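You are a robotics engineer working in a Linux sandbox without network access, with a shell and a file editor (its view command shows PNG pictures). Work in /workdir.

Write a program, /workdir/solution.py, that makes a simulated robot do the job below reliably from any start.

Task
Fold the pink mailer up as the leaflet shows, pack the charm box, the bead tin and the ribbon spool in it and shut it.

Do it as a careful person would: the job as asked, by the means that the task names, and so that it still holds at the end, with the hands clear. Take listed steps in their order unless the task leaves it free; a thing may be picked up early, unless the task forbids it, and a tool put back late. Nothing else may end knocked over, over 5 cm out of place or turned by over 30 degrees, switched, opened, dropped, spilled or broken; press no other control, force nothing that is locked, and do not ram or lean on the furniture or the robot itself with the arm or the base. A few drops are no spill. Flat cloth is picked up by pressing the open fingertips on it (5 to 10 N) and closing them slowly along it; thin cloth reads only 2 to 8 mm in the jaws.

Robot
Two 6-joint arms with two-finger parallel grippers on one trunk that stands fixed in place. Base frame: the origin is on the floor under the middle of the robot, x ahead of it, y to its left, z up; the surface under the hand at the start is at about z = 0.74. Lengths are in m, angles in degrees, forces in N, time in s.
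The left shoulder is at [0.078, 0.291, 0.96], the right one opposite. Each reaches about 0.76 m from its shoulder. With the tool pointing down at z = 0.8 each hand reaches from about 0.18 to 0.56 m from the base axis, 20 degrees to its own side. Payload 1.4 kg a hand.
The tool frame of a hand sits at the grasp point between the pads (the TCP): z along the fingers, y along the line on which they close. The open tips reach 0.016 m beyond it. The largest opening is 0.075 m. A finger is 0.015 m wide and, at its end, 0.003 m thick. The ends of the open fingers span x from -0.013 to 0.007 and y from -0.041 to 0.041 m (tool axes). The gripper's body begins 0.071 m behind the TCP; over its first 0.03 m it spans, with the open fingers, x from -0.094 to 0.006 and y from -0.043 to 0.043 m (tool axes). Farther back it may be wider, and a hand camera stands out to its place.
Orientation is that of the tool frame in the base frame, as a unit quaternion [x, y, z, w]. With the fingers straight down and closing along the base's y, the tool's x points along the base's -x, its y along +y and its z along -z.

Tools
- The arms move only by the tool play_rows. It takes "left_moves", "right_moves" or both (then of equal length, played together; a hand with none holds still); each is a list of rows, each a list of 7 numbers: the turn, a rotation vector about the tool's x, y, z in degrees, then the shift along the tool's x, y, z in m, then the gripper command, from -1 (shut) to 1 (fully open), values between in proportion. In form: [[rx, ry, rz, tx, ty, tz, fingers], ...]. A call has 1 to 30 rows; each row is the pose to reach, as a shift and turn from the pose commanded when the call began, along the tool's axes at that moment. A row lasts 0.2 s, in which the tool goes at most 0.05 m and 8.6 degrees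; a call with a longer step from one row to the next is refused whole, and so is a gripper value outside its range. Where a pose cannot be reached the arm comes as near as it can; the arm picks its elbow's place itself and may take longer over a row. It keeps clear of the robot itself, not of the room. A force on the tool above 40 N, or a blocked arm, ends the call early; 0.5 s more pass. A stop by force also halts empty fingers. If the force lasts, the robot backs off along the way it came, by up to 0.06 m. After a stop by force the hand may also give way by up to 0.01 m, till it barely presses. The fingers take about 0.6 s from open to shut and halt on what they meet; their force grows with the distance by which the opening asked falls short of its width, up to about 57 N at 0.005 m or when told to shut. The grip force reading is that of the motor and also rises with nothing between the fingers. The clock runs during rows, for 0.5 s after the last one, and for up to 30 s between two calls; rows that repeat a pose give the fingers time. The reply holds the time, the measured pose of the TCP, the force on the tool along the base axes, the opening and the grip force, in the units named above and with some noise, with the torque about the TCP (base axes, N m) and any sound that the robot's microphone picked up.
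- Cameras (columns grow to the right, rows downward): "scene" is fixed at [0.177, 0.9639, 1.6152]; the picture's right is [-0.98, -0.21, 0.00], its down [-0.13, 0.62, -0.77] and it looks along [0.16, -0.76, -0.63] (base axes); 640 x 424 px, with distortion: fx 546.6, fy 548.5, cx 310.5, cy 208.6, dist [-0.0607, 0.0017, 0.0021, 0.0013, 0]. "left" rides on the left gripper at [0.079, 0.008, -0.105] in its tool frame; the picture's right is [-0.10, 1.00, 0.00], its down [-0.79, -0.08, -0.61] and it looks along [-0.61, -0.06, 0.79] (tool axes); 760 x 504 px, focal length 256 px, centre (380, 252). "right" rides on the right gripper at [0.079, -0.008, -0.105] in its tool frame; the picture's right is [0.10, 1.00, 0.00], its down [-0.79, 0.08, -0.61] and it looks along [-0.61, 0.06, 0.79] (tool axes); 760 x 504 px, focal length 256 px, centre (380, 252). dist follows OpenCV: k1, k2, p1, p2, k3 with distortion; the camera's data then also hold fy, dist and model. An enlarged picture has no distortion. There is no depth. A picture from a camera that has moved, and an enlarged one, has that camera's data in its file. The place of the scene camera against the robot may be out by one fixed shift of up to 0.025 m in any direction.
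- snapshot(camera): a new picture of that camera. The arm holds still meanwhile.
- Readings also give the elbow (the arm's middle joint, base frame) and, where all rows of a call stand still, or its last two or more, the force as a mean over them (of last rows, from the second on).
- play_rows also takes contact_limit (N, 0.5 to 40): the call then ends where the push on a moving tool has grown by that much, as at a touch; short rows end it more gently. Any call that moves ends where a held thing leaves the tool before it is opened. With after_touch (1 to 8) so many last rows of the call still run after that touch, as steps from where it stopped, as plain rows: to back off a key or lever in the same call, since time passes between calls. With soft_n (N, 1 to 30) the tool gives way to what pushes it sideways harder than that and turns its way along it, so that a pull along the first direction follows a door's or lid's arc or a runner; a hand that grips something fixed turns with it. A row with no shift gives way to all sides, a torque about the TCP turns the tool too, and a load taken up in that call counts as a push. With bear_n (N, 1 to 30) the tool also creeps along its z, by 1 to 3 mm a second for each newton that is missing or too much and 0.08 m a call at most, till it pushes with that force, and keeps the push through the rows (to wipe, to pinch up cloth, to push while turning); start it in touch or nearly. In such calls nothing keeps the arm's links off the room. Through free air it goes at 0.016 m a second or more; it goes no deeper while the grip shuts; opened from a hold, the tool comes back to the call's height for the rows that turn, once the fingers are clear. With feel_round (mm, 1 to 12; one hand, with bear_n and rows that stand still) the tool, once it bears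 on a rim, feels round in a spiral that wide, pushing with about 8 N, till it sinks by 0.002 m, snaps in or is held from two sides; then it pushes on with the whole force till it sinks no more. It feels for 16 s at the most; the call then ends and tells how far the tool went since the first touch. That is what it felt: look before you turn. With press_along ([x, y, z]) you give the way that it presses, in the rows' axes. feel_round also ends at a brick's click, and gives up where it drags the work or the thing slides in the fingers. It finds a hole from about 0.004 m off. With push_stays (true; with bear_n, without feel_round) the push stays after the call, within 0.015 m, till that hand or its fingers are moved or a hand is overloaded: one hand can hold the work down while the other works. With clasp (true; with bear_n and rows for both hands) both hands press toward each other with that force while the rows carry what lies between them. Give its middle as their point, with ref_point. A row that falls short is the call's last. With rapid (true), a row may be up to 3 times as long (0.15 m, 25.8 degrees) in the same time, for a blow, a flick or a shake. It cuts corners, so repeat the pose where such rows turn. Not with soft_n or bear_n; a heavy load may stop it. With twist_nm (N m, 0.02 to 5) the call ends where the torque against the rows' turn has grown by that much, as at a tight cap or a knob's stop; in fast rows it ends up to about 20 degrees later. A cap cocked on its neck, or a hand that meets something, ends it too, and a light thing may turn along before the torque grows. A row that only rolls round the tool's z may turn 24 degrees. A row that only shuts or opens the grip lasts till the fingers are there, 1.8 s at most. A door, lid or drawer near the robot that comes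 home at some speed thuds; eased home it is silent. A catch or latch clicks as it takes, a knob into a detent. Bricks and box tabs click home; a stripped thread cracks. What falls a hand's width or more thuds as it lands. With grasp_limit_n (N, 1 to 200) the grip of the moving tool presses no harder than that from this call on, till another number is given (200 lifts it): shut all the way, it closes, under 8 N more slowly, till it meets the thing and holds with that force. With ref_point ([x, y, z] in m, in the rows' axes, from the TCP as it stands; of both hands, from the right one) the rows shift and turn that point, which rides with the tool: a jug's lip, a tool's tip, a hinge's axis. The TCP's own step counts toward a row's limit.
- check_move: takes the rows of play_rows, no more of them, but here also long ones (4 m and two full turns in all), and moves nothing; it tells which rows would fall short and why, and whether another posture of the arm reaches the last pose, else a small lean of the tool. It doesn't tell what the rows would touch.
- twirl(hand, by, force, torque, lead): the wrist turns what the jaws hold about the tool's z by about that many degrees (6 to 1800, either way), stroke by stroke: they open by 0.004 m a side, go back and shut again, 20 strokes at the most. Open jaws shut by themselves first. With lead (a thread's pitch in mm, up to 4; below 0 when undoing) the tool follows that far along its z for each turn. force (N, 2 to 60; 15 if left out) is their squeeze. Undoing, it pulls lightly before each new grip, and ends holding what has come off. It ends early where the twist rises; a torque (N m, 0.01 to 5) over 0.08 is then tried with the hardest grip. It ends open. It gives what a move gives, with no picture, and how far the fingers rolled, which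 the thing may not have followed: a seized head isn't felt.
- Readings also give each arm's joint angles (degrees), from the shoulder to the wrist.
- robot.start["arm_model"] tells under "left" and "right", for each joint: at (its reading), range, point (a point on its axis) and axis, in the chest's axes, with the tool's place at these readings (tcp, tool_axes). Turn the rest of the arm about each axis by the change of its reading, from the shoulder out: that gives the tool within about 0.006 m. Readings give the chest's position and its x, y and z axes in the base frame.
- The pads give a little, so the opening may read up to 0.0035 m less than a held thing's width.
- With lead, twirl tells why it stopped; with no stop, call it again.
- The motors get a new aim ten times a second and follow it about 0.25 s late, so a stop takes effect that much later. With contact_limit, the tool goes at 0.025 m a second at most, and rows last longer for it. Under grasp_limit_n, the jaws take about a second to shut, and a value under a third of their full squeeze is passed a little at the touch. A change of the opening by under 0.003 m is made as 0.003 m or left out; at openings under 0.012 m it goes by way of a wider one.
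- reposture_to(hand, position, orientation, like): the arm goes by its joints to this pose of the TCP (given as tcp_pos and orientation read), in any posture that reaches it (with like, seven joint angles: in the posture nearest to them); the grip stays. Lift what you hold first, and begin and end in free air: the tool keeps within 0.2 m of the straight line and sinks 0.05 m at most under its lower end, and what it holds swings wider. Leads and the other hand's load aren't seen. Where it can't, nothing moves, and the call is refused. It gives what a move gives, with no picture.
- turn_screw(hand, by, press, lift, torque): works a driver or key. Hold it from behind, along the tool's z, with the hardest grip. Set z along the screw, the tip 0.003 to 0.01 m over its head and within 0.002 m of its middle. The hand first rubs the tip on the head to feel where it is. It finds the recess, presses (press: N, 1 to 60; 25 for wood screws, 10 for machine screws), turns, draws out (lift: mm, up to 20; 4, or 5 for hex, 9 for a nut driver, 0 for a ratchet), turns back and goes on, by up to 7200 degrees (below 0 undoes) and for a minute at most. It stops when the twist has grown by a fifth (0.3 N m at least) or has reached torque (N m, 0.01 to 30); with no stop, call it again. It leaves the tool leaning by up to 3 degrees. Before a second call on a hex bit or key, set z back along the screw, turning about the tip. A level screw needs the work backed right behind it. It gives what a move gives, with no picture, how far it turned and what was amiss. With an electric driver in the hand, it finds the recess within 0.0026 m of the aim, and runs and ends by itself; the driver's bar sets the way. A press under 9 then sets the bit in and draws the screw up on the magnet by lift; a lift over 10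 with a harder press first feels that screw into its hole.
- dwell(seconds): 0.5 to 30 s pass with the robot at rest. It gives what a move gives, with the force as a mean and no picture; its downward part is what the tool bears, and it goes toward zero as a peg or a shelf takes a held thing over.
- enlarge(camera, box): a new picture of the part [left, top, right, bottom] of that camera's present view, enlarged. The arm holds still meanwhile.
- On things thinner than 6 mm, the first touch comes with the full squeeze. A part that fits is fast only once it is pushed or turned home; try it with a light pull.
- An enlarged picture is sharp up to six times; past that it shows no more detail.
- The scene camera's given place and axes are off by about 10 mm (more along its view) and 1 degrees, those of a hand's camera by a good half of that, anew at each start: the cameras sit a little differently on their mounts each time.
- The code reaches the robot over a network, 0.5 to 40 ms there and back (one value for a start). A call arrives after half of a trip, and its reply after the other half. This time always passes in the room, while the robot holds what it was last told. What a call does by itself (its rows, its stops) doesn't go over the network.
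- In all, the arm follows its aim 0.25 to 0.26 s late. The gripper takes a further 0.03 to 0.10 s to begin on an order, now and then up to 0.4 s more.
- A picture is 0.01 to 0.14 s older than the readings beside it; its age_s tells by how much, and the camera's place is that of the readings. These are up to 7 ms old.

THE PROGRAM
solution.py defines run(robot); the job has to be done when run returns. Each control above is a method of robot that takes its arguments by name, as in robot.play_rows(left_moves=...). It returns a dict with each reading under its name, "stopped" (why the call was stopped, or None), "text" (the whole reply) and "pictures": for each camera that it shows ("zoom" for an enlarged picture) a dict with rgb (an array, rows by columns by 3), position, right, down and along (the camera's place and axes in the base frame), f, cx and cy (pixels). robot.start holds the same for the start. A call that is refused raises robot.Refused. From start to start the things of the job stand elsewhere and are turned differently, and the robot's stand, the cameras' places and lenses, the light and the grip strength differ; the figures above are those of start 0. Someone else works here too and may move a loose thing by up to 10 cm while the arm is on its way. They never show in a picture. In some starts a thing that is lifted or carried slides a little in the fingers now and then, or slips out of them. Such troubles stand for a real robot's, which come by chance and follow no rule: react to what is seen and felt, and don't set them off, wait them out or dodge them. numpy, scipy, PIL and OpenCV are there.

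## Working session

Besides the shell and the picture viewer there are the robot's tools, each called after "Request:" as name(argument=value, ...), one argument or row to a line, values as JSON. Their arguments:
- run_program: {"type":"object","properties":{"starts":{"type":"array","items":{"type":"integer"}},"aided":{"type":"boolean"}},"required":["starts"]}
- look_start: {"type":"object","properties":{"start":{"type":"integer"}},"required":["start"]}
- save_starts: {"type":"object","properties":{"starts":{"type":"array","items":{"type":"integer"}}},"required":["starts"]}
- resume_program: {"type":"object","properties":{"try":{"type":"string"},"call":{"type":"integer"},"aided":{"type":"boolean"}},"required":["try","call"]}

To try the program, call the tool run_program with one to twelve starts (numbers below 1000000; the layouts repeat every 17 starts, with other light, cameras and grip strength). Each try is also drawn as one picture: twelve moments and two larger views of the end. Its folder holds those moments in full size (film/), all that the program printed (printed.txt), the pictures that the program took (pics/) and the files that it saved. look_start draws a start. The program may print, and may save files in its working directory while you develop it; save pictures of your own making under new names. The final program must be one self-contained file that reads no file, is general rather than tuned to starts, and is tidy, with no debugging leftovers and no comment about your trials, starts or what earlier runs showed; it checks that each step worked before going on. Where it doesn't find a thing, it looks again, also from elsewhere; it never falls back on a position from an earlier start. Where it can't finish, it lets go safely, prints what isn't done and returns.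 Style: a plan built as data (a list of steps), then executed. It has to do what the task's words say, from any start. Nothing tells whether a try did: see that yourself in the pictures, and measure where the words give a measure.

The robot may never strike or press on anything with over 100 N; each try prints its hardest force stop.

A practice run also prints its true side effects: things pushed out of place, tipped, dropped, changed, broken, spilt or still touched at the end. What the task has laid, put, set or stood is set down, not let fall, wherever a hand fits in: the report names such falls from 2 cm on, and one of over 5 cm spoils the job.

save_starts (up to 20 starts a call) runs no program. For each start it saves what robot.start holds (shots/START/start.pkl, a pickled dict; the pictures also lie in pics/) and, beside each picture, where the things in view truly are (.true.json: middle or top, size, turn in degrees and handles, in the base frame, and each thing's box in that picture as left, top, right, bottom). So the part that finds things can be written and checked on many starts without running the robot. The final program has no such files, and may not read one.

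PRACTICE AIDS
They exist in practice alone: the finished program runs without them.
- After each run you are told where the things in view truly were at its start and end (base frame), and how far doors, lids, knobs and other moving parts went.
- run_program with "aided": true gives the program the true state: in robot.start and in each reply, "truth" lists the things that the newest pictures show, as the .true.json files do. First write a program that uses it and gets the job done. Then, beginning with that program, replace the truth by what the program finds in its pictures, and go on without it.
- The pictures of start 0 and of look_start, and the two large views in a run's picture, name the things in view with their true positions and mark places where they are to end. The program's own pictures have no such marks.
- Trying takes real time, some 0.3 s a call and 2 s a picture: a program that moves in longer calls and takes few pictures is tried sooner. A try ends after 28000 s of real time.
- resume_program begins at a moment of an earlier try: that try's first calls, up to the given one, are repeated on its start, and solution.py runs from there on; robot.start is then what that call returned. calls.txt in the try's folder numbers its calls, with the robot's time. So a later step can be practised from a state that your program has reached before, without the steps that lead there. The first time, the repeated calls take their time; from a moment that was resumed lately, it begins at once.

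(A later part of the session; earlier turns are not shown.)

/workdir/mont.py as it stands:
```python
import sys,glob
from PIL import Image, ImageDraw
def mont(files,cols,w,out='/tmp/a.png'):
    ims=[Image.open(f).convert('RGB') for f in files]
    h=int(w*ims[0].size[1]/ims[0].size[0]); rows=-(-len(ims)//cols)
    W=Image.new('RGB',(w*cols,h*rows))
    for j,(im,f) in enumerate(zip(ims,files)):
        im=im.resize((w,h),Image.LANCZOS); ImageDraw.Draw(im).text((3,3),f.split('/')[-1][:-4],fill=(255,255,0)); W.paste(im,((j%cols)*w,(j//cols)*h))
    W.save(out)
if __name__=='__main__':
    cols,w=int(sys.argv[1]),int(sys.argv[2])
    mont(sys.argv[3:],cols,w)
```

```bash
cd /workdir; ls; ls src dev runs; cat solution.py; cat src/a_geom.py src/b_arm.py
```

```text
ba0.py
cal0.py
cal1.py
cal2.py
dev
fr.py
geo0.py
lg.sh
mont.py
pics
rect0.py
runs
shots
solution.py
src
start0
t_guess.py
dev:
__pycache__
body.pkl
body2.pkl
bot.py
dv.py
fit_body.py
fit_body2.py
fit_body3.py
fit_body4.py
kin.py
layouts.py
plan.py
vis0.py

runs:
002_start11
003_start11
004_start3
005_start3
006_start10
006_start3
007_start3
008_start3
009_start3
010_start3
011_start3
012_start3
013_start3
014_start3
015_start3
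016_start3
017_start3
018_start3
019_start3
020_start3
021_start3
022_start3

src:
a_geom.py
b_arm.py
c_box.py
c_vision.py
d_blank.py
import sys; sys.path.insert(0,'/workdir/dev')
from dv import *
def run(robot):
    quiet(); b=load(robot,'021_start3','ear'); M=sync(b); R=b.M[:3,:3]
    at=(0,-0.003,0.016)
    F=lambda v,h,t:tool(b.M,(-0.084,v,h),(0,sin(t),-cos(t)),(-1,0,0),at)
    b.go('right',[F(-0.17,0.02,10),F(-0.16,0.003,40)],opening=0)
    B=lambda a,r=0.04,t=40:F(-0.09-r*cos(a)-0.003*sin(a),max(0.003,r*sin(a)-0.003*cos(a)),t)
    b.go('right',B(15,0.05)); last=15
    def go(a,back,wait=0,tag=''):
        nonlocal last
        b.go('right',[B(x) for x in np.arange(last,a+1,5)],step=0.02,linger=1); b.rep('right',f'a{a}',at)
        if wait: b.call('dwell',seconds=wait); b.rep('right',f'{wait}s',at)
        b.go('right',[B(x) for x in np.arange(a,back-1,-5)],step=0.03); b.rep('right','back',at); last=back
        b.call('dwell',seconds=2); b.rep('right','  2s',at)
    go(100,30); go(100,30); go(100,30); go(100,30,25); b.call('dwell',seconds=30); b.rep('right','30s',at); go(130,50); go(160,60); go(175,70)
    b.call('dwell',seconds=30); b.rep('right','30s',at)
    # unfold
    b.go('right',[B(70,0.08),B(110,0.08),B(150,0.07,0),B(150,0.04,0)])
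    for a in (90,70,50,30,15):
        b.go('right',[B(x,0.04,0) for x in np.arange(150,a-1,-5)]); b.rep('right',f'un{a}',at)
        b.go('right',[B(x,0.04,0) for x in np.arange(a,151,5)]); b.rep('right',f'back',at)
import cv2
import numpy as np
from scipy.ndimage import map_coordinates
from scipy.optimize import least_squares
from scipy.spatial.transform import Rotation

SIDES = ("left", "right")
TABLE = 0.740
X, Y, Z = np.eye(3)


class Trouble(Exception):
    """A step did not come out as it should."""


# ---------------------------------------------------------------- geometry

def unit(v):
    v = np.asarray(v, float)
    return v / np.linalg.norm(v)


def sin(degrees):
    return np.sin(np.radians(degrees))


def cos(degrees):
    return np.cos(np.radians(degrees))


def pose(R=None, p=(0, 0, 0)):
    T = np.eye(4)
    if R is not None:
        T[:3, :3] = R
    T[:3, 3] = p
    return T


def inv(T):
    return pose(T[:3, :3].T, -T[:3, :3].T @ T[:3, 3])


def app(T, points):
    return np.asarray(points, float) @ T[:3, :3].T + T[:3, 3]


def rot(axis, degrees):
    x, y, z = unit(axis)
    K = np.array([[0, -z, y], [z, 0, -x], [-y, x, 0]])
    return np.eye(3) + sin(degrees) * K + (1 - cos(degrees)) * K @ K


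def about(point, axis, degrees):
    R = rot(axis, degrees)
    return pose(R, point - R @ np.asarray(point, float))


def rotvec(R):
    return Rotation.from_matrix(R).as_rotvec()


def nudge(v):
    """The pose of a turn v[:3] (degrees) and a shift v[3:] (mm)."""
    return pose(Rotation.from_rotvec(v[:3], degrees=True).as_matrix(), np.asarray(v[3:]) / 1000)


def frame(z, x):
    """Axes with the given z, and an x as near the given one as may be."""
    z, x = unit(z), np.asarray(x, float)
    x = unit(x - z * (x @ z))
    return np.column_stack([x, np.cross(z, x), z])


def between(A, B, t):
    turn = Rotation.from_rotvec(t * rotvec(A[:3, :3].T @ B[:3, :3])).as_matrix()
    return pose(A[:3, :3] @ turn, A[:3, 3] + t * (B[:3, 3] - A[:3, 3]))


def apart(A, B):
    """Distance and angle between two poses."""
    return np.linalg.norm(A[:3, 3] - B[:3, 3]), np.degrees(np.linalg.norm(rotvec(A[:3, :3].T @ B[:3, :3])))


def on_table(x, y, yaw):
    return pose(rot(Z, yaw), (x, y, TABLE))


def heading(T):
    return np.degrees(np.arctan2(T[1, 0], T[0, 0]))


def downward(p, yaw=0.0, pitch=0.0, roll=0.0):
    """A tool pose with the fingers down, then leant forward (pitch) and to the left (roll), and turned."""
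    return pose(rot(Z, yaw) @ rot(Y, -pitch) @ rot(X, roll) @ frame(-Z, -X), p)


# ---------------------------------------------------------------- arms

JOINTS = [0, 1, 3, 4, 5, 6]
JOINT_LAG = np.array([0.2, 0.75, 0.55, 0.45, 0.45, 0.38])   # degrees by which friction holds each joint back
STIFFNESS = np.array([80, 80, 80, 10, 10, 10])              # N m per radian
BACKLASH = np.array([0.16, 0.03, 0.0, 0.0, 0.0, 0.05])      # degrees by which each link trails its motor
# Expected spread of what is calibrated: camera mount, arm base, joint zeros, sag per N m.
SPREAD = np.array([0.8, 0.8, 0.8, 8, 8, 14, 0.3, 0.3, 0.3, 5, 5, 3, 1, 1, 1.5, 2, 1.5, 1, 0.1, 0.15, 0.4, 0.4])


class Arm:
    """Kinematics of one arm, with the difference between where it reads and where it truly is."""

    def __init__(self, start, side):
        model = start["arm_model"][side]
        chest = pose(None, (0, 0, start["chest position"][2]))
        self.side = side
        self.rest = np.array(model["at"])[JOINTS]
        self.limits = np.array(model["range"])[JOINTS]
        self.points = app(chest, np.array(model["point"])[JOINTS])
        self.axes = np.array([unit(a) for a in np.array(model["axis"])[JOINTS]])
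        self.tool = pose(frame(model["tool_axes"][2], model["tool_axes"][0]), app(chest, model["tcp"]))
        self.command = self.reading(start)
        self.given_mount = inv(self.command) @ Picture(start["pictures"][side]).pose
        self.q = self.wanted = self.solve(self.command, self.rest)[0]
        self.lead = np.zeros(6)
        self.push = np.zeros(3)
        self.trailing = np.zeros(6)
        self.opening = start[side + "_gripper_width"]
        self.calibrate(np.zeros(len(SPREAD)))

    def calibrate(self, values):
        self.values = values
        self.mount = self.given_mount @ nudge(values[:6])
        self.base = pose(None, self.points[0]) @ nudge(values[6:12]) @ pose(None, -self.points[0])
        self.zeros = values[12:18]
        self.sag = np.r_[0, values[18:22], 0]

    def reading(self, reply):
        return pose(Rotation.from_quat(reply[self.side + "_orientation"]).as_matrix(), reply[self.side + "_tcp_pos"])

    def chain(self, q):
        """The tool's pose, and a point and the direction of each joint's axis."""
        T, points, axes = np.eye(4), [], []
        for point, axis, turn in zip(self.points, self.axes, q - self.rest):
            points.append(app(T, point))
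            axes.append(T[:3, :3] @ axis)
            T = T @ about(point, axis, turn)
        return T @ self.tool, np.array(points), np.array(axes)

    def solve(self, T, q):
        """Joint angles near q that read as the pose T, and by how much they miss it."""
        q = np.array(q, float)
        for _ in range(30):
            now, points, axes = self.chain(q)
            miss = np.r_[T[:3, 3] - now[:3, 3], 0.2 * rotvec(T[:3, :3] @ now[:3, :3].T)]
            if np.linalg.norm(miss) < 2e-5:
                break
            J = np.vstack([np.cross(axes, now[:3, 3] - points).T, 0.2 * axes.T])
            step = np.linalg.solve(J.T @ J + 1e-5 * np.eye(6), J.T @ miss)
            q += np.degrees(step * min(1, 0.4 / np.abs(step).max()))
            q[2] = np.clip(q[2], 1, 178)
        return q, np.linalg.norm(miss)

    def weight(self, q):
        """The torque that the links' weight puts on each joint."""
        T, points, axes = self.chain(q)
        middles = np.vstack([(points[1:4] + points[2:5]) / 2, app(T, [(-0.044, 0, -0.15), (-0.035, 0, -0.085)])])
        pull = np.outer([1.4, 1.0, 0.45, 0.4, 0.7], -9.8 * Z)
        torques = np.einsum("jlk,jk->jl", np.cross(middles[None] - points[:, None], pull[None]), axes)
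        return (torques * np.triu(np.ones((6, 5)), -1)).sum(1)

    def true_pose(self, q, trailing=0.0, weight=None):
        weight = self.weight(q) if weight is None else weight
        return self.base @ self.chain(q + self.zeros + self.sag * weight - BACKLASH * trailing)[0]

    def joints_for(self, T, near):
        """The readings at which the tool truly has the pose T, and the degrees left to the nearest joint stop."""
        q, miss = self.solve(inv(self.base) @ T, near + self.zeros)
        q = q - self.zeros - self.sag * self.weight(q)
        room = np.minimum(q - self.limits[:, 0], self.limits[:, 1] - q)
        room[2] -= 15
        return q, (room.min() if miss < 1e-3 else -90.0)

    def give(self, q, force):
        """The degrees by which the joints give way when the fingertips push with this force."""
        T, points, axes = self.chain(q)
        return np.degrees(np.cross(axes, app(T, (0, 0, 0.016)) - points) @ force / STIFFNESS)

    def felt(self):
        """The force with which the fingertips push, as the joints' give tells it."""
        T, points, axes = self.chain(self.q)
        levers = np.cross(axes, app(T, (0, 0, 0.016)) - points) / (STIFFNESS * JOINT_LAG)[:, None]
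        return self.push + np.linalg.lstsq(levers, np.radians(self.wanted - self.q) / JOINT_LAG, rcond=None)[0]

    def room(self, T):
        bearing = np.degrees(np.arctan2(*(T[:2, 3] - self.points[0, :2])[::-1]))
        return self.joints_for(T, np.array([bearing * self.axes[0, 2], 30, 100, 50, 90, 0]))[1]

    @property
    def pose(self):
        return self.true_pose(self.q, self.trailing)

    @property
    def aim(self):
        return self.true_pose(self.wanted)


class Rig:
    """The robot, moved in true poses of the tools."""

    def __init__(self, robot):
        self.robot = robot
        self.reply = robot.start
        self.arms = {side: Arm(robot.start, side) for side in SIDES}

    def call(self, name, **arguments):
        reply = getattr(self.robot, name)(**arguments)
        if "clock" in reply:
            self.reply = reply
            for arm in self.arms.values():
                arm.q = arm.solve(arm.reading(reply), np.array(reply[arm.side + "_joint angles"])[JOINTS])[0]
        return reply

    def force(self, side):
        return np.array(self.reply.get(side + "_mean force", self.reply[side + "_contact_force"]))

    def width(self, side):
        return self.reply[side + "_gripper_width"]

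    def plan_rows(self, arm, path, pushes, step):
        """For each row on the way through the poses of path: joints wanted, their lead, the push and the command."""
        rows, last, q, lead, pushed = [], arm.aim, arm.wanted, arm.lead, arm.push
        for goal, push in zip(path, np.broadcast_to(pushes, (len(path), 3))):
            distance, angle = apart(last, goal)
            change = np.linalg.norm(push - pushed)
            count = int(np.ceil(max((distance + 0.002 * change) / step, (angle + change) / min(6.0, 400 * step), 1e-3)))
            for t in np.arange(1, count + 1) / count:
                new, room = arm.joints_for(between(last, goal, t), q)
                if room < -6:
                    raise Trouble(f"the {arm.side} hand cannot reach {np.round(goal[:3, 3], 3)}")
                force = pushed + t * (push - pushed)
                lead = np.clip(lead + 2 * (new - q), -JOINT_LAG, JOINT_LAG)
                q = new
                rows.append((q, lead, force, arm.chain(q + lead + arm.give(q, force))[0]))
            last, pushed = goal, push
        return rows

    def move(self, paths, pushes=None, step=0.03, opening=None, linger=0, **options):
        """Take the hands along their paths (side: poses), pushing as told (side: forces). Tells if it was stopped."""
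        plans = {side: self.plan_rows(self.arms[side], np.reshape(path, (-1, 4, 4)), (pushes or {}).get(side, 0.0), step)
                 for side, path in paths.items()}
        count = max(map(len, plans.values())) + linger
        for side, plan in plans.items():
            plan += plan[-1:] * (count - len(plan))
            if opening is not None:
                self.arms[side].opening = opening
        for first in range(0, count, 30):
            parts = {side: plan[first:first + 30] for side, plan in plans.items()}
            moves = {side + "_moves": self.as_rows(self.arms[side], part) for side, part in parts.items()}
            check = self.call("check_move", **moves)["text"]
            if "fall short" in check:
                raise Trouble(check)
            stopped = self.call("play_rows", **moves, **options)["stopped"]
            for side, part in parts.items():
                self.note_command(self.arms[side], part, stopped)
            if stopped:
                return True
        return False

    @staticmethod
    def as_rows(arm, part):
        fingers = float(np.clip(arm.opening / 0.0375 - 1, -1, 1))
        steps = [inv(arm.command) @ row[-1] for row in part]
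        return [[*np.degrees(rotvec(T[:3, :3])).tolist(), *T[:3, 3].tolist(), fingers] for T in steps]

    def note_command(self, arm, part, stopped):
        """After a stop the command lies on the rows' line, as far along as the tool got."""
        if stopped:
            commands = [arm.command] + [row[-1] for row in part]
            line = [between(a, b, t) for a, b in zip(commands, commands[1:]) for t in np.linspace(0, 1, 21)]
            here = arm.reading(self.reply)
            arm.command = min(line, key=lambda T: np.dot(apart(T, here), (1, 0.002)))
            if "the measured one" in self.reply["text"]:
                arm.command = here
            arm.wanted, arm.lead, arm.push = arm.solve(arm.command, arm.q)[0], np.zeros(6), np.zeros(3)
        else:
            arm.wanted, arm.lead, arm.push, arm.command = part[-1]
        arm.trailing = arm.lead / JOINT_LAG

    def go(self, side, path, push=0.0, **options):
        return self.move({side: path}, {side: push}, **options)

    def shift(self, side, by, **options):
        return self.go(side, pose(None, by) @ self.arms[side].aim, **options)

    def fingers(self, side, opening, **options):
        arm = self.arms[side]
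        self.go(side, arm.aim, arm.push, opening=opening, linger=2, **options)
        return self.width(side)

    def look(self, side, box=None):
        """A picture from a hand's camera, with the calibrated pose of that camera."""
        if box is None:
            picture = Picture(self.call("snapshot", camera=side)["pictures"][side])
        else:
            picture = Picture(self.call("enlarge", camera=side, box=box)["pictures"]["zoom"])
        arm = self.arms[side]
        picture.pose = arm.pose @ arm.mount
        return picture
```

```bash
cd /workdir; cat src/c_box.py src/c_vision.py src/d_blank.py
```

```text
# ---------------------------------------------------------------- the mailer
# Its axes: origin on the table under the middle of its floor, x from the front wall to the lid, y to the left.

CARD = 0.003
SIGN = {"left": 1, "right": -1}


def mirrored(half):
    return half + [(x, -y) for x, y in half[::-1]]


def make_panels():
    """For each panel: its parent, its crease, and its corners in the flat blank, counter-clockwise."""
    table = [("floor", None, (0, 0), (1, 0), mirrored([(59, 93.3), (-59, 93.3)])),
             ("front wall", "floor", (-59, 0), (-1, 0), mirrored([(-59, 90), (-120.8, 90)])),
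             ("back wall", "floor", (59, 0), (1, 0), mirrored([(121.5, 90), (59, 90)])),
             ("lid", "back wall", (122.2, 0), (1, 0), mirrored([(234, 82.3), (122.2, 82.3)])),
             ("tuck flap", "lid", (234, 0), (1, 0), mirrored([(291, 56.8), (286, 69), (272.2, 76.7), (234, 76.7)]))]
    ear = [(61.4, 90), (118.7, 90), (116.8, 118.5), (103, 143.4), (65.4, 143.4)]
    for side, s in SIGN.items():
        for name, parent, crease, corners in (
                ("front ear", "front wall", (-90, 90), [(-x, y) for x, y in ear[::-1]]),
                ("back ear", "back wall", (90, 90), ear),
                ("outer wall", "floor", (0, 93.3), [(-59.8, 93.3), (59.8, 93.3), (59.8, 156.3), (-59.8, 156.3)]),
                ("wall top", side + " outer wall", (0, 156.3), [(-56, 156.3), (56, 156.3), (56, 163.3), (-56, 163.3)]),
                ("inner wall", side + " wall top", (0, 163.3), [(-55.6, 163.3), (55.6, 163.3), (52.8, 222.3), (-52.8, 222.3)]),
                ("lid wing", "lid", (175, 82.3), [(122.5, 82.3), (227.6, 82.3), (209.4, 134.7), (171.4, 134.7), (153.2, 123.5),
                                                  (137.6, 110.4), (127.2, 96.8)])):
            table.append((f"{side} {name}", parent, (crease[0], s * crease[1]), (0, s), [(x, s * y) for x, y in corners[::s]]))
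    return {name: Panel(parent, crease, out, corners) for name, parent, crease, out, corners in table}


class Panel:
    """Its own axes: origin in the middle of its crease, x away from the crease, z out of its inner face."""

    def __init__(self, parent, crease, out, corners):
        self.parent = parent
        self.flat = pose(frame(Z, (*out, 0)), (*np.divide(crease, 1000), CARD / 2))
        self.corners = app(inv(self.flat), np.c_[np.divide(corners, 1000), np.full(len(corners), CARD / 2)])


PANELS = make_panels()


def fold(angles):
    """The pose of each panel in the mailer's axes, with the creases at these angles (0 where none is given)."""
    poses, moved = {}, {None: np.eye(4)}
    for name, panel in PANELS.items():
        poses[name] = moved[panel.parent] @ panel.flat @ pose(rot(Y, -angles.get(name, 0.0)))
        moved[name] = poses[name] @ inv(panel.flat)
    return poses


# ---------------------------------------------------------------- pictures

class Picture:
    def __init__(self, data):
        self.rgb = np.asarray(data["rgb"])
        self.pose = pose(frame(data["along"], data["right"]), data["position"])
        self.focal = np.array([data["f"], data.get("fy", data["f"])])
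        self.centre = np.array([data["cx"], data["cy"]])
        self.distortion = data.get("dist")
        smooth = cv2.GaussianBlur(self.rgb.astype(np.float32), (0, 0), 0.7)
        self.light = smooth.mean(2)
        self.colour = smooth / self.white(smooth)
        red, green, blue = np.moveaxis(self.colour, 2, 0)
        self.pinkness = red + blue - 2 * green

    def white(self, smooth):
        """The colour of the table top, which is the commonest pale thing."""
        pixels = smooth[::4, ::4].reshape(-1, 3) + 1
        pale = pixels[(np.abs(np.log(pixels[:, 0] / pixels[:, 1]) - 0.05) < 0.15) & (pixels[:, 1] > 90)]
        if len(pale) < 200:
            return np.array([200.0, 190.0, 172.0], np.float32)
        return np.median(pale[pale[:, 1] >= np.median(pale[:, 1])], axis=0)

    def pink(self):
        red, green, blue = np.moveaxis(np.log(self.colour + 0.02), 2, 0)
        return (red - green > 0.17) & (red - green < 0.8) & (blue - green > 0.02) & (red > -1.2)

    def pale(self):
        red, green, blue = np.moveaxis(np.log(self.colour + 0.02), 2, 0)
        return (np.abs(red - green) < 0.12) & (np.abs(blue - green) < 0.2) & (green > -0.6)

    def project(self, points, camera=None):
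        """Pixels of points; those behind the camera come out far off the picture."""
        local = app(inv(self.pose if camera is None else camera), points)
        x, y = np.moveaxis(local[..., :2] / np.maximum(local[..., 2:], 1e-4), -1, 0)
        if self.distortion is not None:
            k1, k2, p1, p2, k3 = self.distortion
            r = np.minimum(x * x + y * y, 1.0)
            scale = 1 + r * (k1 + r * (k2 + r * k3))
            x, y = x * scale + 2 * p1 * x * y + p2 * (r + 2 * x * x), y * scale + 2 * p2 * x * y + p1 * (r + 2 * y * y)
        return self.centre + self.focal * np.stack([x, y], -1)

    def from_above(self, image, T, xs, ys):
        """The image spread over the grid xs, ys of the plane z = 0 of the pose T; zero outside the view."""
        grid = np.stack([*np.meshgrid(xs, ys), np.zeros((len(ys), len(xs)))], -1)
        pixels = np.clip(self.project(app(T, grid)), -50, 5000).astype(np.float32)
        return cv2.remap(image.astype(np.float32), pixels, None, cv2.INTER_LINEAR)


def find_fingertips(pictures):
    """Directions to both fingertips in the camera's axes, from enlarged pictures with different backgrounds."""
    light = np.max([p.light / np.percentile(p.light, 70) for p in pictures], axis=0)
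    dark = light < (np.percentile(light, 5) + np.percentile(light, 50)) / 2
    count, labels, stats, _ = cv2.connectedComponentsWithStats(dark.astype(np.uint8))
    fingers = sorted(range(1, count), key=lambda i: -stats[i, cv2.CC_STAT_AREA])[:2]
    if len(fingers) < 2 or min(stats[fingers, cv2.CC_STAT_AREA]) < 1500:
        raise Trouble("a hand's camera does not show its fingertips")
    focal, centre, tips = pictures[0].focal, pictures[0].centre, []
    for finger in fingers:
        rows, columns = np.nonzero(labels == finger)
        tip = np.array([columns[rows < rows.min() + 0.006 * focal[0]].mean(), rows.min()])
        tips.append((tip - centre) / focal)
    return np.array(sorted(tips, key=lambda tip: tip[0]))


def edge_marks(corners, spacing=0.004):
    """Points along the sides of a closed outline, and the direction of the side at each."""
    points, directions = [], []
    for a, b in zip(corners, np.roll(corners, -1, axis=0)):
        length = np.linalg.norm(b - a)
        if length >= 0.005:
            count = max(1, int((length - 0.003) / spacing))
            along = 0.0015 + (np.arange(count) + 0.5) / count * (length - 0.003)
            points += [a + (b - a) * t / length for t in along]
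            directions += [(b - a) / length] * count
    return np.array(points), np.array(directions)


def find_edges(picture, camera, points, directions, outward, reach):
    """Search across each edge point for the end of the pink: which were found, where, and the edge's normal."""
    pixels = picture.project(points, camera)
    tangent = picture.project(points + 1e-4 * directions, camera) - pixels
    normal = tangent[:, ::-1] * (-1, 1) / (np.linalg.norm(tangent, axis=1, keepdims=True) + 1e-12)
    normal *= np.sign(((picture.project(points + 1e-4 * outward, camera) - pixels) * normal).sum(1, keepdims=True))
    offsets = np.arange(-reach - 3, reach + 3.1, 0.5)
    where = np.moveaxis(pixels[:, None] + normal[:, None] * offsets[:, None], -1, 0)[::-1]
    pinkness = map_coordinates(picture.pinkness, where, order=1, cval=np.nan)
    green = map_coordinates(picture.colour[..., 1], where, order=1)
    drop = np.nan_to_num(pinkness[:, :-6] - pinkness[:, 6:], nan=-1.0)
    index, best = np.arange(len(points)), drop[:, 3:-3].argmax(1) + 3
    before, peak, after = (drop[index, best + k] for k in (-1, 0, 1))
    fine = np.clip(0.5 * (before - after) / np.minimum(before - 2 * peak + after, -1e-6), -1, 1)
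    found = (peak > 0.1) & (green[index, np.minimum(best + 14, len(offsets) - 1)] > 0.45)
    return found, pixels + normal * (offsets[best + 3] + 0.5 * fine)[:, None], normal


# ---------------------------------------------------------------- the flat blank

HALF_OUTLINE = np.array([
    (-110, 0), (-111.5, 5.4), (-115.3, 9.3), (-120.8, 10.8), (-120.8, 90), (-118.7, 90), (-116.8, 118.5), (-103, 143.4),
    (-65.4, 143.4), (-61.4, 139), (-59.8, 139), (-59.8, 156.3), (-55.9, 156.3), (-52.8, 222.3), (52.8, 222.3),
    (55.9, 156.3), (59.8, 156.3), (59.8, 139), (61.4, 139), (65.4, 143.4), (103, 143.4), (116.8, 118.5), (118.7, 90),
    (120.8, 90), (122.5, 82), (127.2, 96.8), (137.6, 110.4), (153.2, 123.5), (171.4, 134.7), (209.4, 134.7),
    (227.6, 82.3), (234.8, 82.3), (234.8, 76.8), (272.2, 76.6), (280.8, 73.3), (288.3, 65.6), (291, 56.8), (291, 0)]) / 1000
OUTLINE = np.vstack([HALF_OUTLINE, (HALF_OUTLINE * (1, -1))[-2:0:-1]])


def guess_blank(pictures):
    """The pose of the flat blank that best matches the pink in the pictures, and how well it does (up to 1)."""
    cell = 0.006
    xs, ys = np.arange(-0.2, 1.1, cell), np.arange(-0.9, 0.7, cell)
    votes = sum(p.from_above(p.pink() * 1.0 - p.pale(), on_table(0, 0, 0), xs, ys) for p in pictures)
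    votes = np.clip(votes, -1, 1)
    half, best = 58, (-1, None)
    for yaw in range(-180, 180, 3):
        shape = np.zeros((2 * half + 1, 2 * half + 1), np.float32)
        cv2.fillPoly(shape, [np.round(OUTLINE @ rot(Z, yaw)[:2, :2].T / cell + half).astype(np.int32)], 1)
        pattern = 2 * shape - cv2.dilate(shape, np.ones((11, 11)))
        _, score, _, (i, j) = cv2.minMaxLoc(cv2.matchTemplate(votes, pattern, cv2.TM_CCORR) / np.abs(pattern).sum())
        if score > best[0]:
            best = score, on_table(xs[i + half], ys[j + half], yaw)
    return best[1], best[0]


def fit_flat(picture, mailer):
    """The camera's pose in the axes of the flat blank, from its outline; None if that is not seen well."""
    points, directions = edge_marks(np.c_[OUTLINE, np.full(len(OUTLINE), CARD)])
    outward, camera = np.cross(Z, directions), inv(mailer) @ picture.pose
    for reach in (45, 45, 35, 25, 18, 12, 6, 4, 3):
        found, edges, normals = find_edges(picture, camera, points, directions, outward, reach)

        def misses(v):
            across = ((picture.project(points[found], camera @ nudge(v)) - edges[found]) * normals[found]).sum(1)
            return np.r_[across, v * (0.5, 0.5, 0.5, 0.03, 0.03, 0.03)]

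        fit = least_squares(misses, np.zeros(6), loss="cauchy", f_scale=reach / 5, x_scale=(1, 1, 1, 4, 4, 4), max_nfev=25)
        camera = camera @ nudge(fit.x)
    return camera if (np.abs(fit.fun[:-6]) < 0.7).sum() > 140 else None


# ---------------------------------------------------------------- calibration

TIP_BOX = [260, 150, 500, 290]
TIP_OPENING = 0.06
TIP_MARKS = np.array([(0.004, side * (TIP_OPENING / 2 + 0.0015), 0.016) for side in (-1, 1)])
PARKED = {"left": downward((0.28, 0.33, 0.97)), "right": downward((0.28, -0.40, 0.97))}


def viewing_poses(arm, mailer, count):
    """Varied poses low over the blank from which the hand's camera sees it, in an order that is short to travel."""
    draw, poses = np.random.default_rng(0).uniform, []
    for _ in range(4000):
        T = downward(app(mailer, draw((-0.12, -0.2, 0.07), (0.15, 0.2, 0.15))), *draw((-90, -15, -40), (90, 35, 40)))
        camera, sight = app(T, (0.079, 0, -0.105)), T[:3, :3] @ (-0.4, 0, 0.9)
        seen = camera + sight * (TABLE - camera[2]) / sight[2]
        clear = min(camera[0], app(T, (-0.044, 0, -0.2))[0]) > 0.21
        if clear and np.linalg.norm(seen - app(mailer, (0.04, 0, 0))) < 0.13 and arm.room(T) > 10:
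            poses.append(T)
        if len(poses) == count:
            break
    ordered = [arm.aim]
    while poses:
        ordered.append(poses.pop(np.argmin([np.dot(apart(ordered[-1], T), (1, 0.004)) for T in poses])))
    return ordered[1:]


def calibrate(rig, side, mailer, count=14):
    """Fit the arm and its camera to views of the flat blank. Returns the blank's pose, as fitted along with them."""
    arm, views, close_ups = rig.arms[side], [], []
    for i, T in enumerate(viewing_poses(arm, mailer, count)):
        rig.go(side, T, opening=TIP_OPENING, linger=2)
        camera = fit_flat(rig.look(side), mailer)
        if camera is not None:
            views.append((arm.q, arm.trailing, arm.weight(arm.q), camera))
        if i % 4 == 1:
            close_ups.append(rig.look(side, TIP_BOX))
    if len(views) < count / 2:
        raise Trouble(f"the {side} camera does not see the blank well")
    tips = find_fingertips(close_ups)
    marks = TIP_MARKS + np.outer((-0.5, 0.5), Y) * (rig.width(side) - TIP_OPENING)

    def blank(v):
        return mailer @ nudge((0, 0, v[-3], v[-2], v[-1], 0))

    def misses(v):
        arm.calibrate(v[:-3] * SPREAD)
        rows = []
        for q, trailing, weight, camera in views:
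            error = inv(arm.true_pose(q, trailing, weight)) @ blank(v) @ camera @ inv(arm.mount)
            rows += [error[:3, 3] / 0.0007, np.degrees(rotvec(error[:3, :3])) / 0.12]
        local = app(inv(arm.mount), marks)
        rows.append((local[:, :2] / local[:, 2:] - tips).ravel() / 0.001)
        return np.concatenate(rows + [v[:-3], v[-3:] * ((0.1, 0.01, 0.01) if side == "right" else (10, 5, 5))])

    fit = least_squares(misses, np.r_[arm.values / SPREAD, 0, 0, 0], method="lm", max_nfev=300)
    fit = least_squares(misses, fit.x, loss="soft_l1", f_scale=1.5, max_nfev=8)
    arm.calibrate(fit.x[:-3] * SPREAD)
    rig.debug = views, fit
    return blank(fit.x)
```

```bash
cd /workdir; cat dev/dv.py dev/plan.py lg.sh
```

```text
import sys,glob,pickle,os
for _f in sorted(glob.glob('/workdir/src/*.py')): exec(compile(open(_f).read(),_f,'exec'),globals())
np.set_printoptions(suppress=True,linewidth=200)
SH={'front wall':'FW','back wall':'BW','lid':'LID'}
class Dev(Rig):
    n=0; truth=None
    def call(s,name,**kw):
        r=Rig.call(s,name,**kw); s.n+=1
        if 'truth' in r: s.truth=r['truth']
        if name in('play_rows','reposture_to'):
            for l in r['text'].split('\n'):
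                if not l.startswith(('clock','left_','right_','chest','stops so','left joints','right joints')): print('    !',s.n,l[:200].replace('the force on the tool changed by as much as was asked; the commanded pose now lies on the row\'s line, as far along as the tool got','touch'))
        return r
    def __getstate__(s):
        d=dict(s.__dict__); d.pop('robot'); d['reply']={k:v for k,v in d['reply'].items() if k!='pictures'}; return d
    def save(s,name): pickle.dump(s,open(f'state_{name}.pkl','wb')); print(f'== saved {name} at call {s.n}')
    def T(s): return {t['name']:t for t in (s.truth or [])}
    def angs(s):
        sh=lambda n:SH.get(n[12:],''.join(w[0] for w in n.split()[2:]).upper())
        return {sh(n):t['now'] for n,t in sorted(s.T().items()) if 'now' in t}
    def trueM(s):
        m=s.T()['pink mailer']; return on_table(*m['centre'][:2],m['yaw']+90)
    def rep(s,k,tag='',pt=(0,0,.016),only=None):
        a=s.arms[k]; I=inv(s.M); p=app(I@a.pose,pt)*1000; e=app(I@a.aim,pt)*1000-p; m=s.T().get('pink mailer',{'centre':[0,0,0],'yaw':0,'tilt':0})
        c=app(I,m['centre'])*1000
        print(f'{s.n:3d} {tag:8s}{k[0]}',np.round(p,1),'aim+',np.round(e).astype(int),'F',np.round(-I[:3,:3]@s.force(k),1),'felt',np.round(I[:3,:3]@a.felt(),1),f'w{s.width(k)*1000:.1f}','| box',np.round(c).astype(int),round(m['yaw']+90-heading(s.M)),m['tilt'],' '.join(f'{n}={v:.0f}' for n,v in s.angs().items() if (abs(v)>1.5 if only is None else n in only)))
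    def scene(s,half=0.2,at=(0.03,0,0.05)):
        sc=s.sc; pts=sc.project(app(s.M,np.array(at)+half*np.array([(1,0,0),(-1,0,0),(0,1,0),(0,-1,0)])))
        c=pts.mean(0); w=np.abs(pts-c).max(); 
        s.call('enlarge',camera='scene',box=[int(max(0,c[0]-w)),int(max(0,c[1]-w*.66)),int(min(639,c[0]+w)),int(min(423,c[1]+w*.66))])
def quiet(): sys.stdout=open('log.txt','w',buffering=1)
def load(robot,run,name):
    s=pickle.load(open(f'/workdir/runs/{run}/state_{name}.pkl','rb')); s.robot=robot
    for a in s.arms.values(): a.__dict__.setdefault('push',np.zeros(3))
    return s
def tool(M,point,z,x,at=(0,0,.016)):
    R=frame(z,x); return M@pose(R,np.asarray(point,float)-R@at)
def relocate(b,k):
    p=b.look(k); C=fit_flat(p,b.M)
    if C is None: print('   relocate failed'); return b.M
    M=p.pose@inv(C); print('   relocated',np.round(app(inv(b.M),M[:3,3])*1000,1),round(heading(M)-heading(b.M),1)); 
    b.M=on_table(M[0,3],M[1,3],heading(M)); return b.M
def truthM(b):
    T=b.T(); A=[];B=[]
    for n,p in (('front wall',(-59,0)),('back wall',(59,0)),('left outer wall',(0,93.3)),('right outer wall',(0,-93.3))):
        if 'pink mailer '+n in T: A.append(p);B.append(T['pink mailer '+n]['pivot'][:2])
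    A=np.array(A+[(0,0)])/1000;B=np.array(B+[T['pink mailer']['centre'][:2]]); a=A-A.mean(0); c=B-B.mean(0)
    yaw=np.degrees(np.arctan2((a[:,0]*c[:,1]-a[:,1]*c[:,0]).sum(),(a*c).sum())) if len(A)>2 else T['pink mailer']['yaw']+90
    return on_table(*(B.mean(0)-rot(Z,yaw)[:2,:2]@A.mean(0)),yaw)
def sync(b):
    if not hasattr(b,'off'): b.off=b.M@inv(truthM(b))
    b.M=b.off@truthM(b); return b.M
import sys; sys.path.insert(0,'/workdir/dev')
from dv import *
ABB={'FW':'front wall','BW':'back wall','LID':'lid','TF':'tuck flap'}
for s in SIDES:
    for n in ('front ear','back ear','outer wall','wall top','inner wall','lid wing'): ABB[(s[0]+''.join(w[0] for w in n.split())).upper()]=s+' '+n
def ang(**k): return {ABB[a]:v for a,v in k.items()}
def hand_cloud(w=0.0,side='right'):
    P=[]
    zs=[16,12,8,2,-4,-10,-18,-26,-34,-42,-52,-60,-68]
    for z in zs:
        x0=np.interp(-z,[-16,8,42,52,68],[-7,-27,-62,-96,-96]); t=np.interp(-z,[-16,8,42,52,68],[3.3,7,24,27,29])
        for x in np.linspace(x0,7,max(2,int((7-x0)/12)+2)):
            for s in(1,-1):
                P.append((x,s*(t+w*500),z,0))
                if w>0.01 or x in(x0,7): P.append((x,s*w*500,z,0))
    for x in np.linspace(-85,-4,6):
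        for y in np.linspace(-33,33,5):
            if x in(-85,-4) or abs(y)==33: P.append((x,y,-80,11))
    P+=[(-44,0,z,30) for z in(-110,-135,-160,-180)]+[(-84,0,-100,16)]+[(x,0,-123,7) for x in range(-10,70,12)]+[(84,8*SIGN[side],-118,20)]
    P=np.array(P,float)/1000
    return P[:,:3],P[:,3]
def ik(side,T):
    """vectorised; returns room (deg), q-ish, extra spheres"""
    R=T[:,:3,:3]; W=T[:,:3,3]+R@np.array([-.044,0,-.167]); b=np.array([.06,.3*SIGN[side],.96])
    d=W-b; r=np.hypot(d[:,0],d[:,1]); e=np.c_[d[:,:2]/r[:,None],0*r]; n=np.cross(Z,e); z=R[:,:,2]
    zr=(z*e).sum(1); zn=(z*n).sum(1); pitch=np.degrees(np.arctan2(-z[:,2],zr)); j5=np.degrees(np.arcsin(np.clip(zn,-1,1)))
    d4=e*cos(pitch)[:,None]-Z*sin(pitch)[:,None]; a5=-e*sin(pitch)[:,None]-Z*cos(pitch)[:,None]
    j6=np.degrees(np.arctan2((np.cross(a5,R[:,:,0])*z).sum(1),(a5*R[:,:,0]).sum(1)))
    pr=r-.02-.0737*cos(pitch); pz=d[:,2]+.0737*sin(pitch); D=np.hypot(pr,pz); L1,L2=.264,.2522
    c=(D*D-L1*L1-L2*L2)/(2*L1*L2); bend=np.degrees(np.arccos(np.clip(c,-1,1)))
    up=np.degrees(np.arctan2(pz,pr)+np.arctan2(L2*sin(bend),L1+L2*cos(bend))); j2=90-up; j3=bend+13.7; j4=pitch-j2-(j3-90)
    room=np.min([88-abs(j4),75-abs(j5),118-abs(j6),j3-35,175-j3,118-j2],axis=0); room[c>1]=-30
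    J4=W-.0737*d4; El=b+e*(.02+L1*cos(up))[:,None]+Z*(L1*sin(up))[:,None]
    ex=np.stack([W-a5*.04,W-a5*.062,J4,J4*.8+El*.2,J4*.6+El*.4,J4*.4+El*.6,J4*.2+El*.8,El],1)
    return room,np.c_[j2,j3,j4,j5,j6],ex
EXR=np.array([.03,.03,.042,.035,.035,.035,.035,.045])
def panel_dist(P,poses,names=None):
    out={}
    for n,T in poses.items():
        if names is not None and n not in names: continue
        L=(P-T[:3,3].astype(np.float32))@T[:3,:3].astype(np.float32); C=PANELS[n].corners[:,:2]; E=np.roll(C,-1,0)-C
        N=np.c_[E[:,1],-E[:,0]]/np.linalg.norm(E,axis=1)[:,None]
        d2=(L[...,:2]@N.T.astype(np.float32)-(N*C).sum(1).astype(np.float32)).max(-1)
        out[n]=np.hypot(np.maximum(d2,0),L[...,2])-CARD/2
    return out
def body(side,T,w,M):
    """points (box frame) and radii of hands at box-frame poses T"""
    P,r=hand_cloud(w,side); room,q,ex=ik(side,M@T)
    pts=np.concatenate([np.einsum('nij,pj->npi',T[:,:3,:3],P)+T[:,None,:3,3],app(inv(M),ex)],1)
    far=np.r_[np.minimum(np.linalg.norm(P-(0,w/2,.016),axis=1),np.linalg.norm(P-(0,-w/2,.016),axis=1)),np.full(len(EXR),.2)]
    return pts.astype(np.float32),np.r_[r,EXR],far,room,q
def gaps(side,T,w,M,angles,other=None,skip=(),near=0.012):
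    """clearances (m) per obstacle, as dict of (N,P) arrays"""
    pts,r,far,room,q=body(side,T,w,M)
    g={n:d-r for n,d in panel_dist(pts,fold(angles)).items() if n not in skip}
    g['table']=pts[...,2]-r
    Wd=app(M,pts); g['plate']=np.hypot(np.maximum(Wd[...,0]-.175,0),np.maximum(np.maximum(.775-Wd[...,2],Wd[...,2]-.86),0))-r
    if other is not None:
        from scipy.spatial import cKDTree
        op,orr,_,_,_=body(other[0],other[1][None],other[2],M); op=op[0]
        sm=orr==0; d=cKDTree(op[sm]).query(pts,distance_upper_bound=.1)[0]
        big=(np.linalg.norm(pts[:,:,None]-op[~sm],axis=-1)-orr[~sm]).min(-1)
        g['other']=np.minimum(d,big)-r-.018
    return g,far,room,q
def show(tag,side,T,w,Ms,angles,other=None,skip=()):
    res={};rooms=[]
    for M in Ms:
        g,far,room,q=gaps(side,T[None],w,M,angles,other,skip); rooms.append(room[0])
        for n,d in g.items():
            d=np.where(far>0.02,d[0],1); i=d.argmin()
            if d[i]<res.get(n,(1,))[0]: res[n]=(d[i],far[i])
    inv_={v:k for k,v in ABB.items()}
    low=' '.join(f'{inv_.get(n,n)}:{d*1000:.0f}@{f*1000:.0f}' for n,(d,f) in sorted(res.items(),key=lambda x:x[1]) if d<0.016)
    print(f'{tag:9s}z{np.round(T[:3,2],2)} x{np.round(T[:3,0],2)} room',np.round(rooms).astype(int),'q',np.round(q[0]).astype(int),low)
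def grid(step=12):
    Rs=[]
    for t in np.arange(0,97,step):
        for a in np.arange(0,360,360/max(1,round(360*sin(min(t,90))/step))):
            z=np.array([sin(t)*cos(a),sin(t)*sin(a),-cos(t)]); R0=rot(np.cross(-Z,z)+1e-9,t)@frame(-Z,-X)
            Rs+=[R0@rot(Z,s) for s in np.arange(0,360,15)]
    return np.array(Rs)
GRID=grid()
def at_tip(R,p,at=(0,0,.016)):
    T=np.tile(np.eye(4),(len(R),1,1)); T[:,:3,:3]=R; T[:,:3,3]=p-R@np.array(at); return T
def cost(side,T,w,Ms,angles_list,other=None,skip=(),want=.016,slope=.3):
    c=np.zeros(len(T))
    for M in Ms: c+=np.maximum(14-ik(side,M@T)[0],0)**2*1.0
    ok=np.nonzero(c<300)[0]; c[c>=300]=1e5
    for i in range(0,len(ok),300):
        j=ok[i:i+300]; worst=np.zeros(len(j))
        for k,A in enumerate(angles_list):
            g,far,_,_=gaps(side,T[j],w,Ms[0],A,other if k==0 else None,skip)
            need=np.minimum(want,slope*far-.003)
            for n,d in g.items():
                v=np.maximum(need-d,0)*1000; worst=np.maximum(worst,v.max(1)**2+0.15*(v**2).sum(1))
        c[j]+=worst
    return c
def sweep(side,frames,Ms,w=0.0,other=None,smooth=0.01,extra=None,**kw):
    """frames: list of (tag, tip, angles, skip). DP over orientations."""
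    C=[]
    for tag,p,A,skip in frames:
        c=cost(side,at_tip(GRID,p),w,Ms,A if isinstance(A,list) else [A],other,skip,**kw)
        if extra: c=c+extra(tag,GRID)
        C.append(c)
    keep=[np.argsort(c)[:500] for c in C]; tot=C[0][keep[0]]; back=[]
    for k in range(1,len(C)):
        tr=np.einsum('aij,bij->ab',GRID[keep[k]],GRID[keep[k-1]]); d=np.degrees(np.arccos(np.clip((tr-1)/2,-1,1)))
        m=tot[None]+smooth*d**2; back.append(m.argmin(1)); tot=m.min(1)+C[k][keep[k]]
    i=tot.argmin(); idx=[i]
    for bk in back[::-1]: i=bk[i]; idx.append(i)
    Rs=[GRID[keep[k][i]] for k,i in enumerate(idx[::-1])]; out=[]
    for (tag,p,A,skip),R in zip(frames,Rs):
        T=at_tip(R[None],p)[0]; out.append(T); show(tag,side,T,w,Ms,A[-1] if isinstance(A,list) else A,other,skip)
    return out
def on(panel,A,x,y,off=0.0065):
    return app(fold(A)[ABB[panel]],(x,y,-off))
def TT(p,z,x,at=(0,0,.016)): return tool(np.eye(4),p,z,x,at)
MS=[on_table(.37,-.15,0),on_table(.38,-.24,0)]
if __name__=='__main__':
    st=pickle.load(open('/workdir/shots/3/start.pkl','rb')); U=np.random.default_rng(0).uniform
    for s in SIDES:
        a=Arm(st,s)
        for _ in range(3):
            T=downward(U((.3,-.1,.78),(.45,.1,.9)),*U(-40,40,3)); br=np.degrees(np.arctan2(*(T[:2,3]-a.points[0,:2])[::-1]))
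            print(s,a.solve(T,np.array([br*a.axes[0,2],30,100,50,90,0]))[0].round()[1:],ik(s,T[None])[1][0].round())
    print(len(GRID),len(hand_cloud()[0]))
#!/bin/bash
d=$(ls -d /workdir/runs/* | tail -1); echo $d; cat $d/log.txt | cut -c1-${W:-230}; tail -12 $d/printed.txt | cut -c1-200
if [ -n "$1" ]; then python3 /workdir/mont.py $1 $2 $(ls $d/pics/*_${3:-zoom}.png | grep -v /000_ | tail -${4:-12}); fi
```

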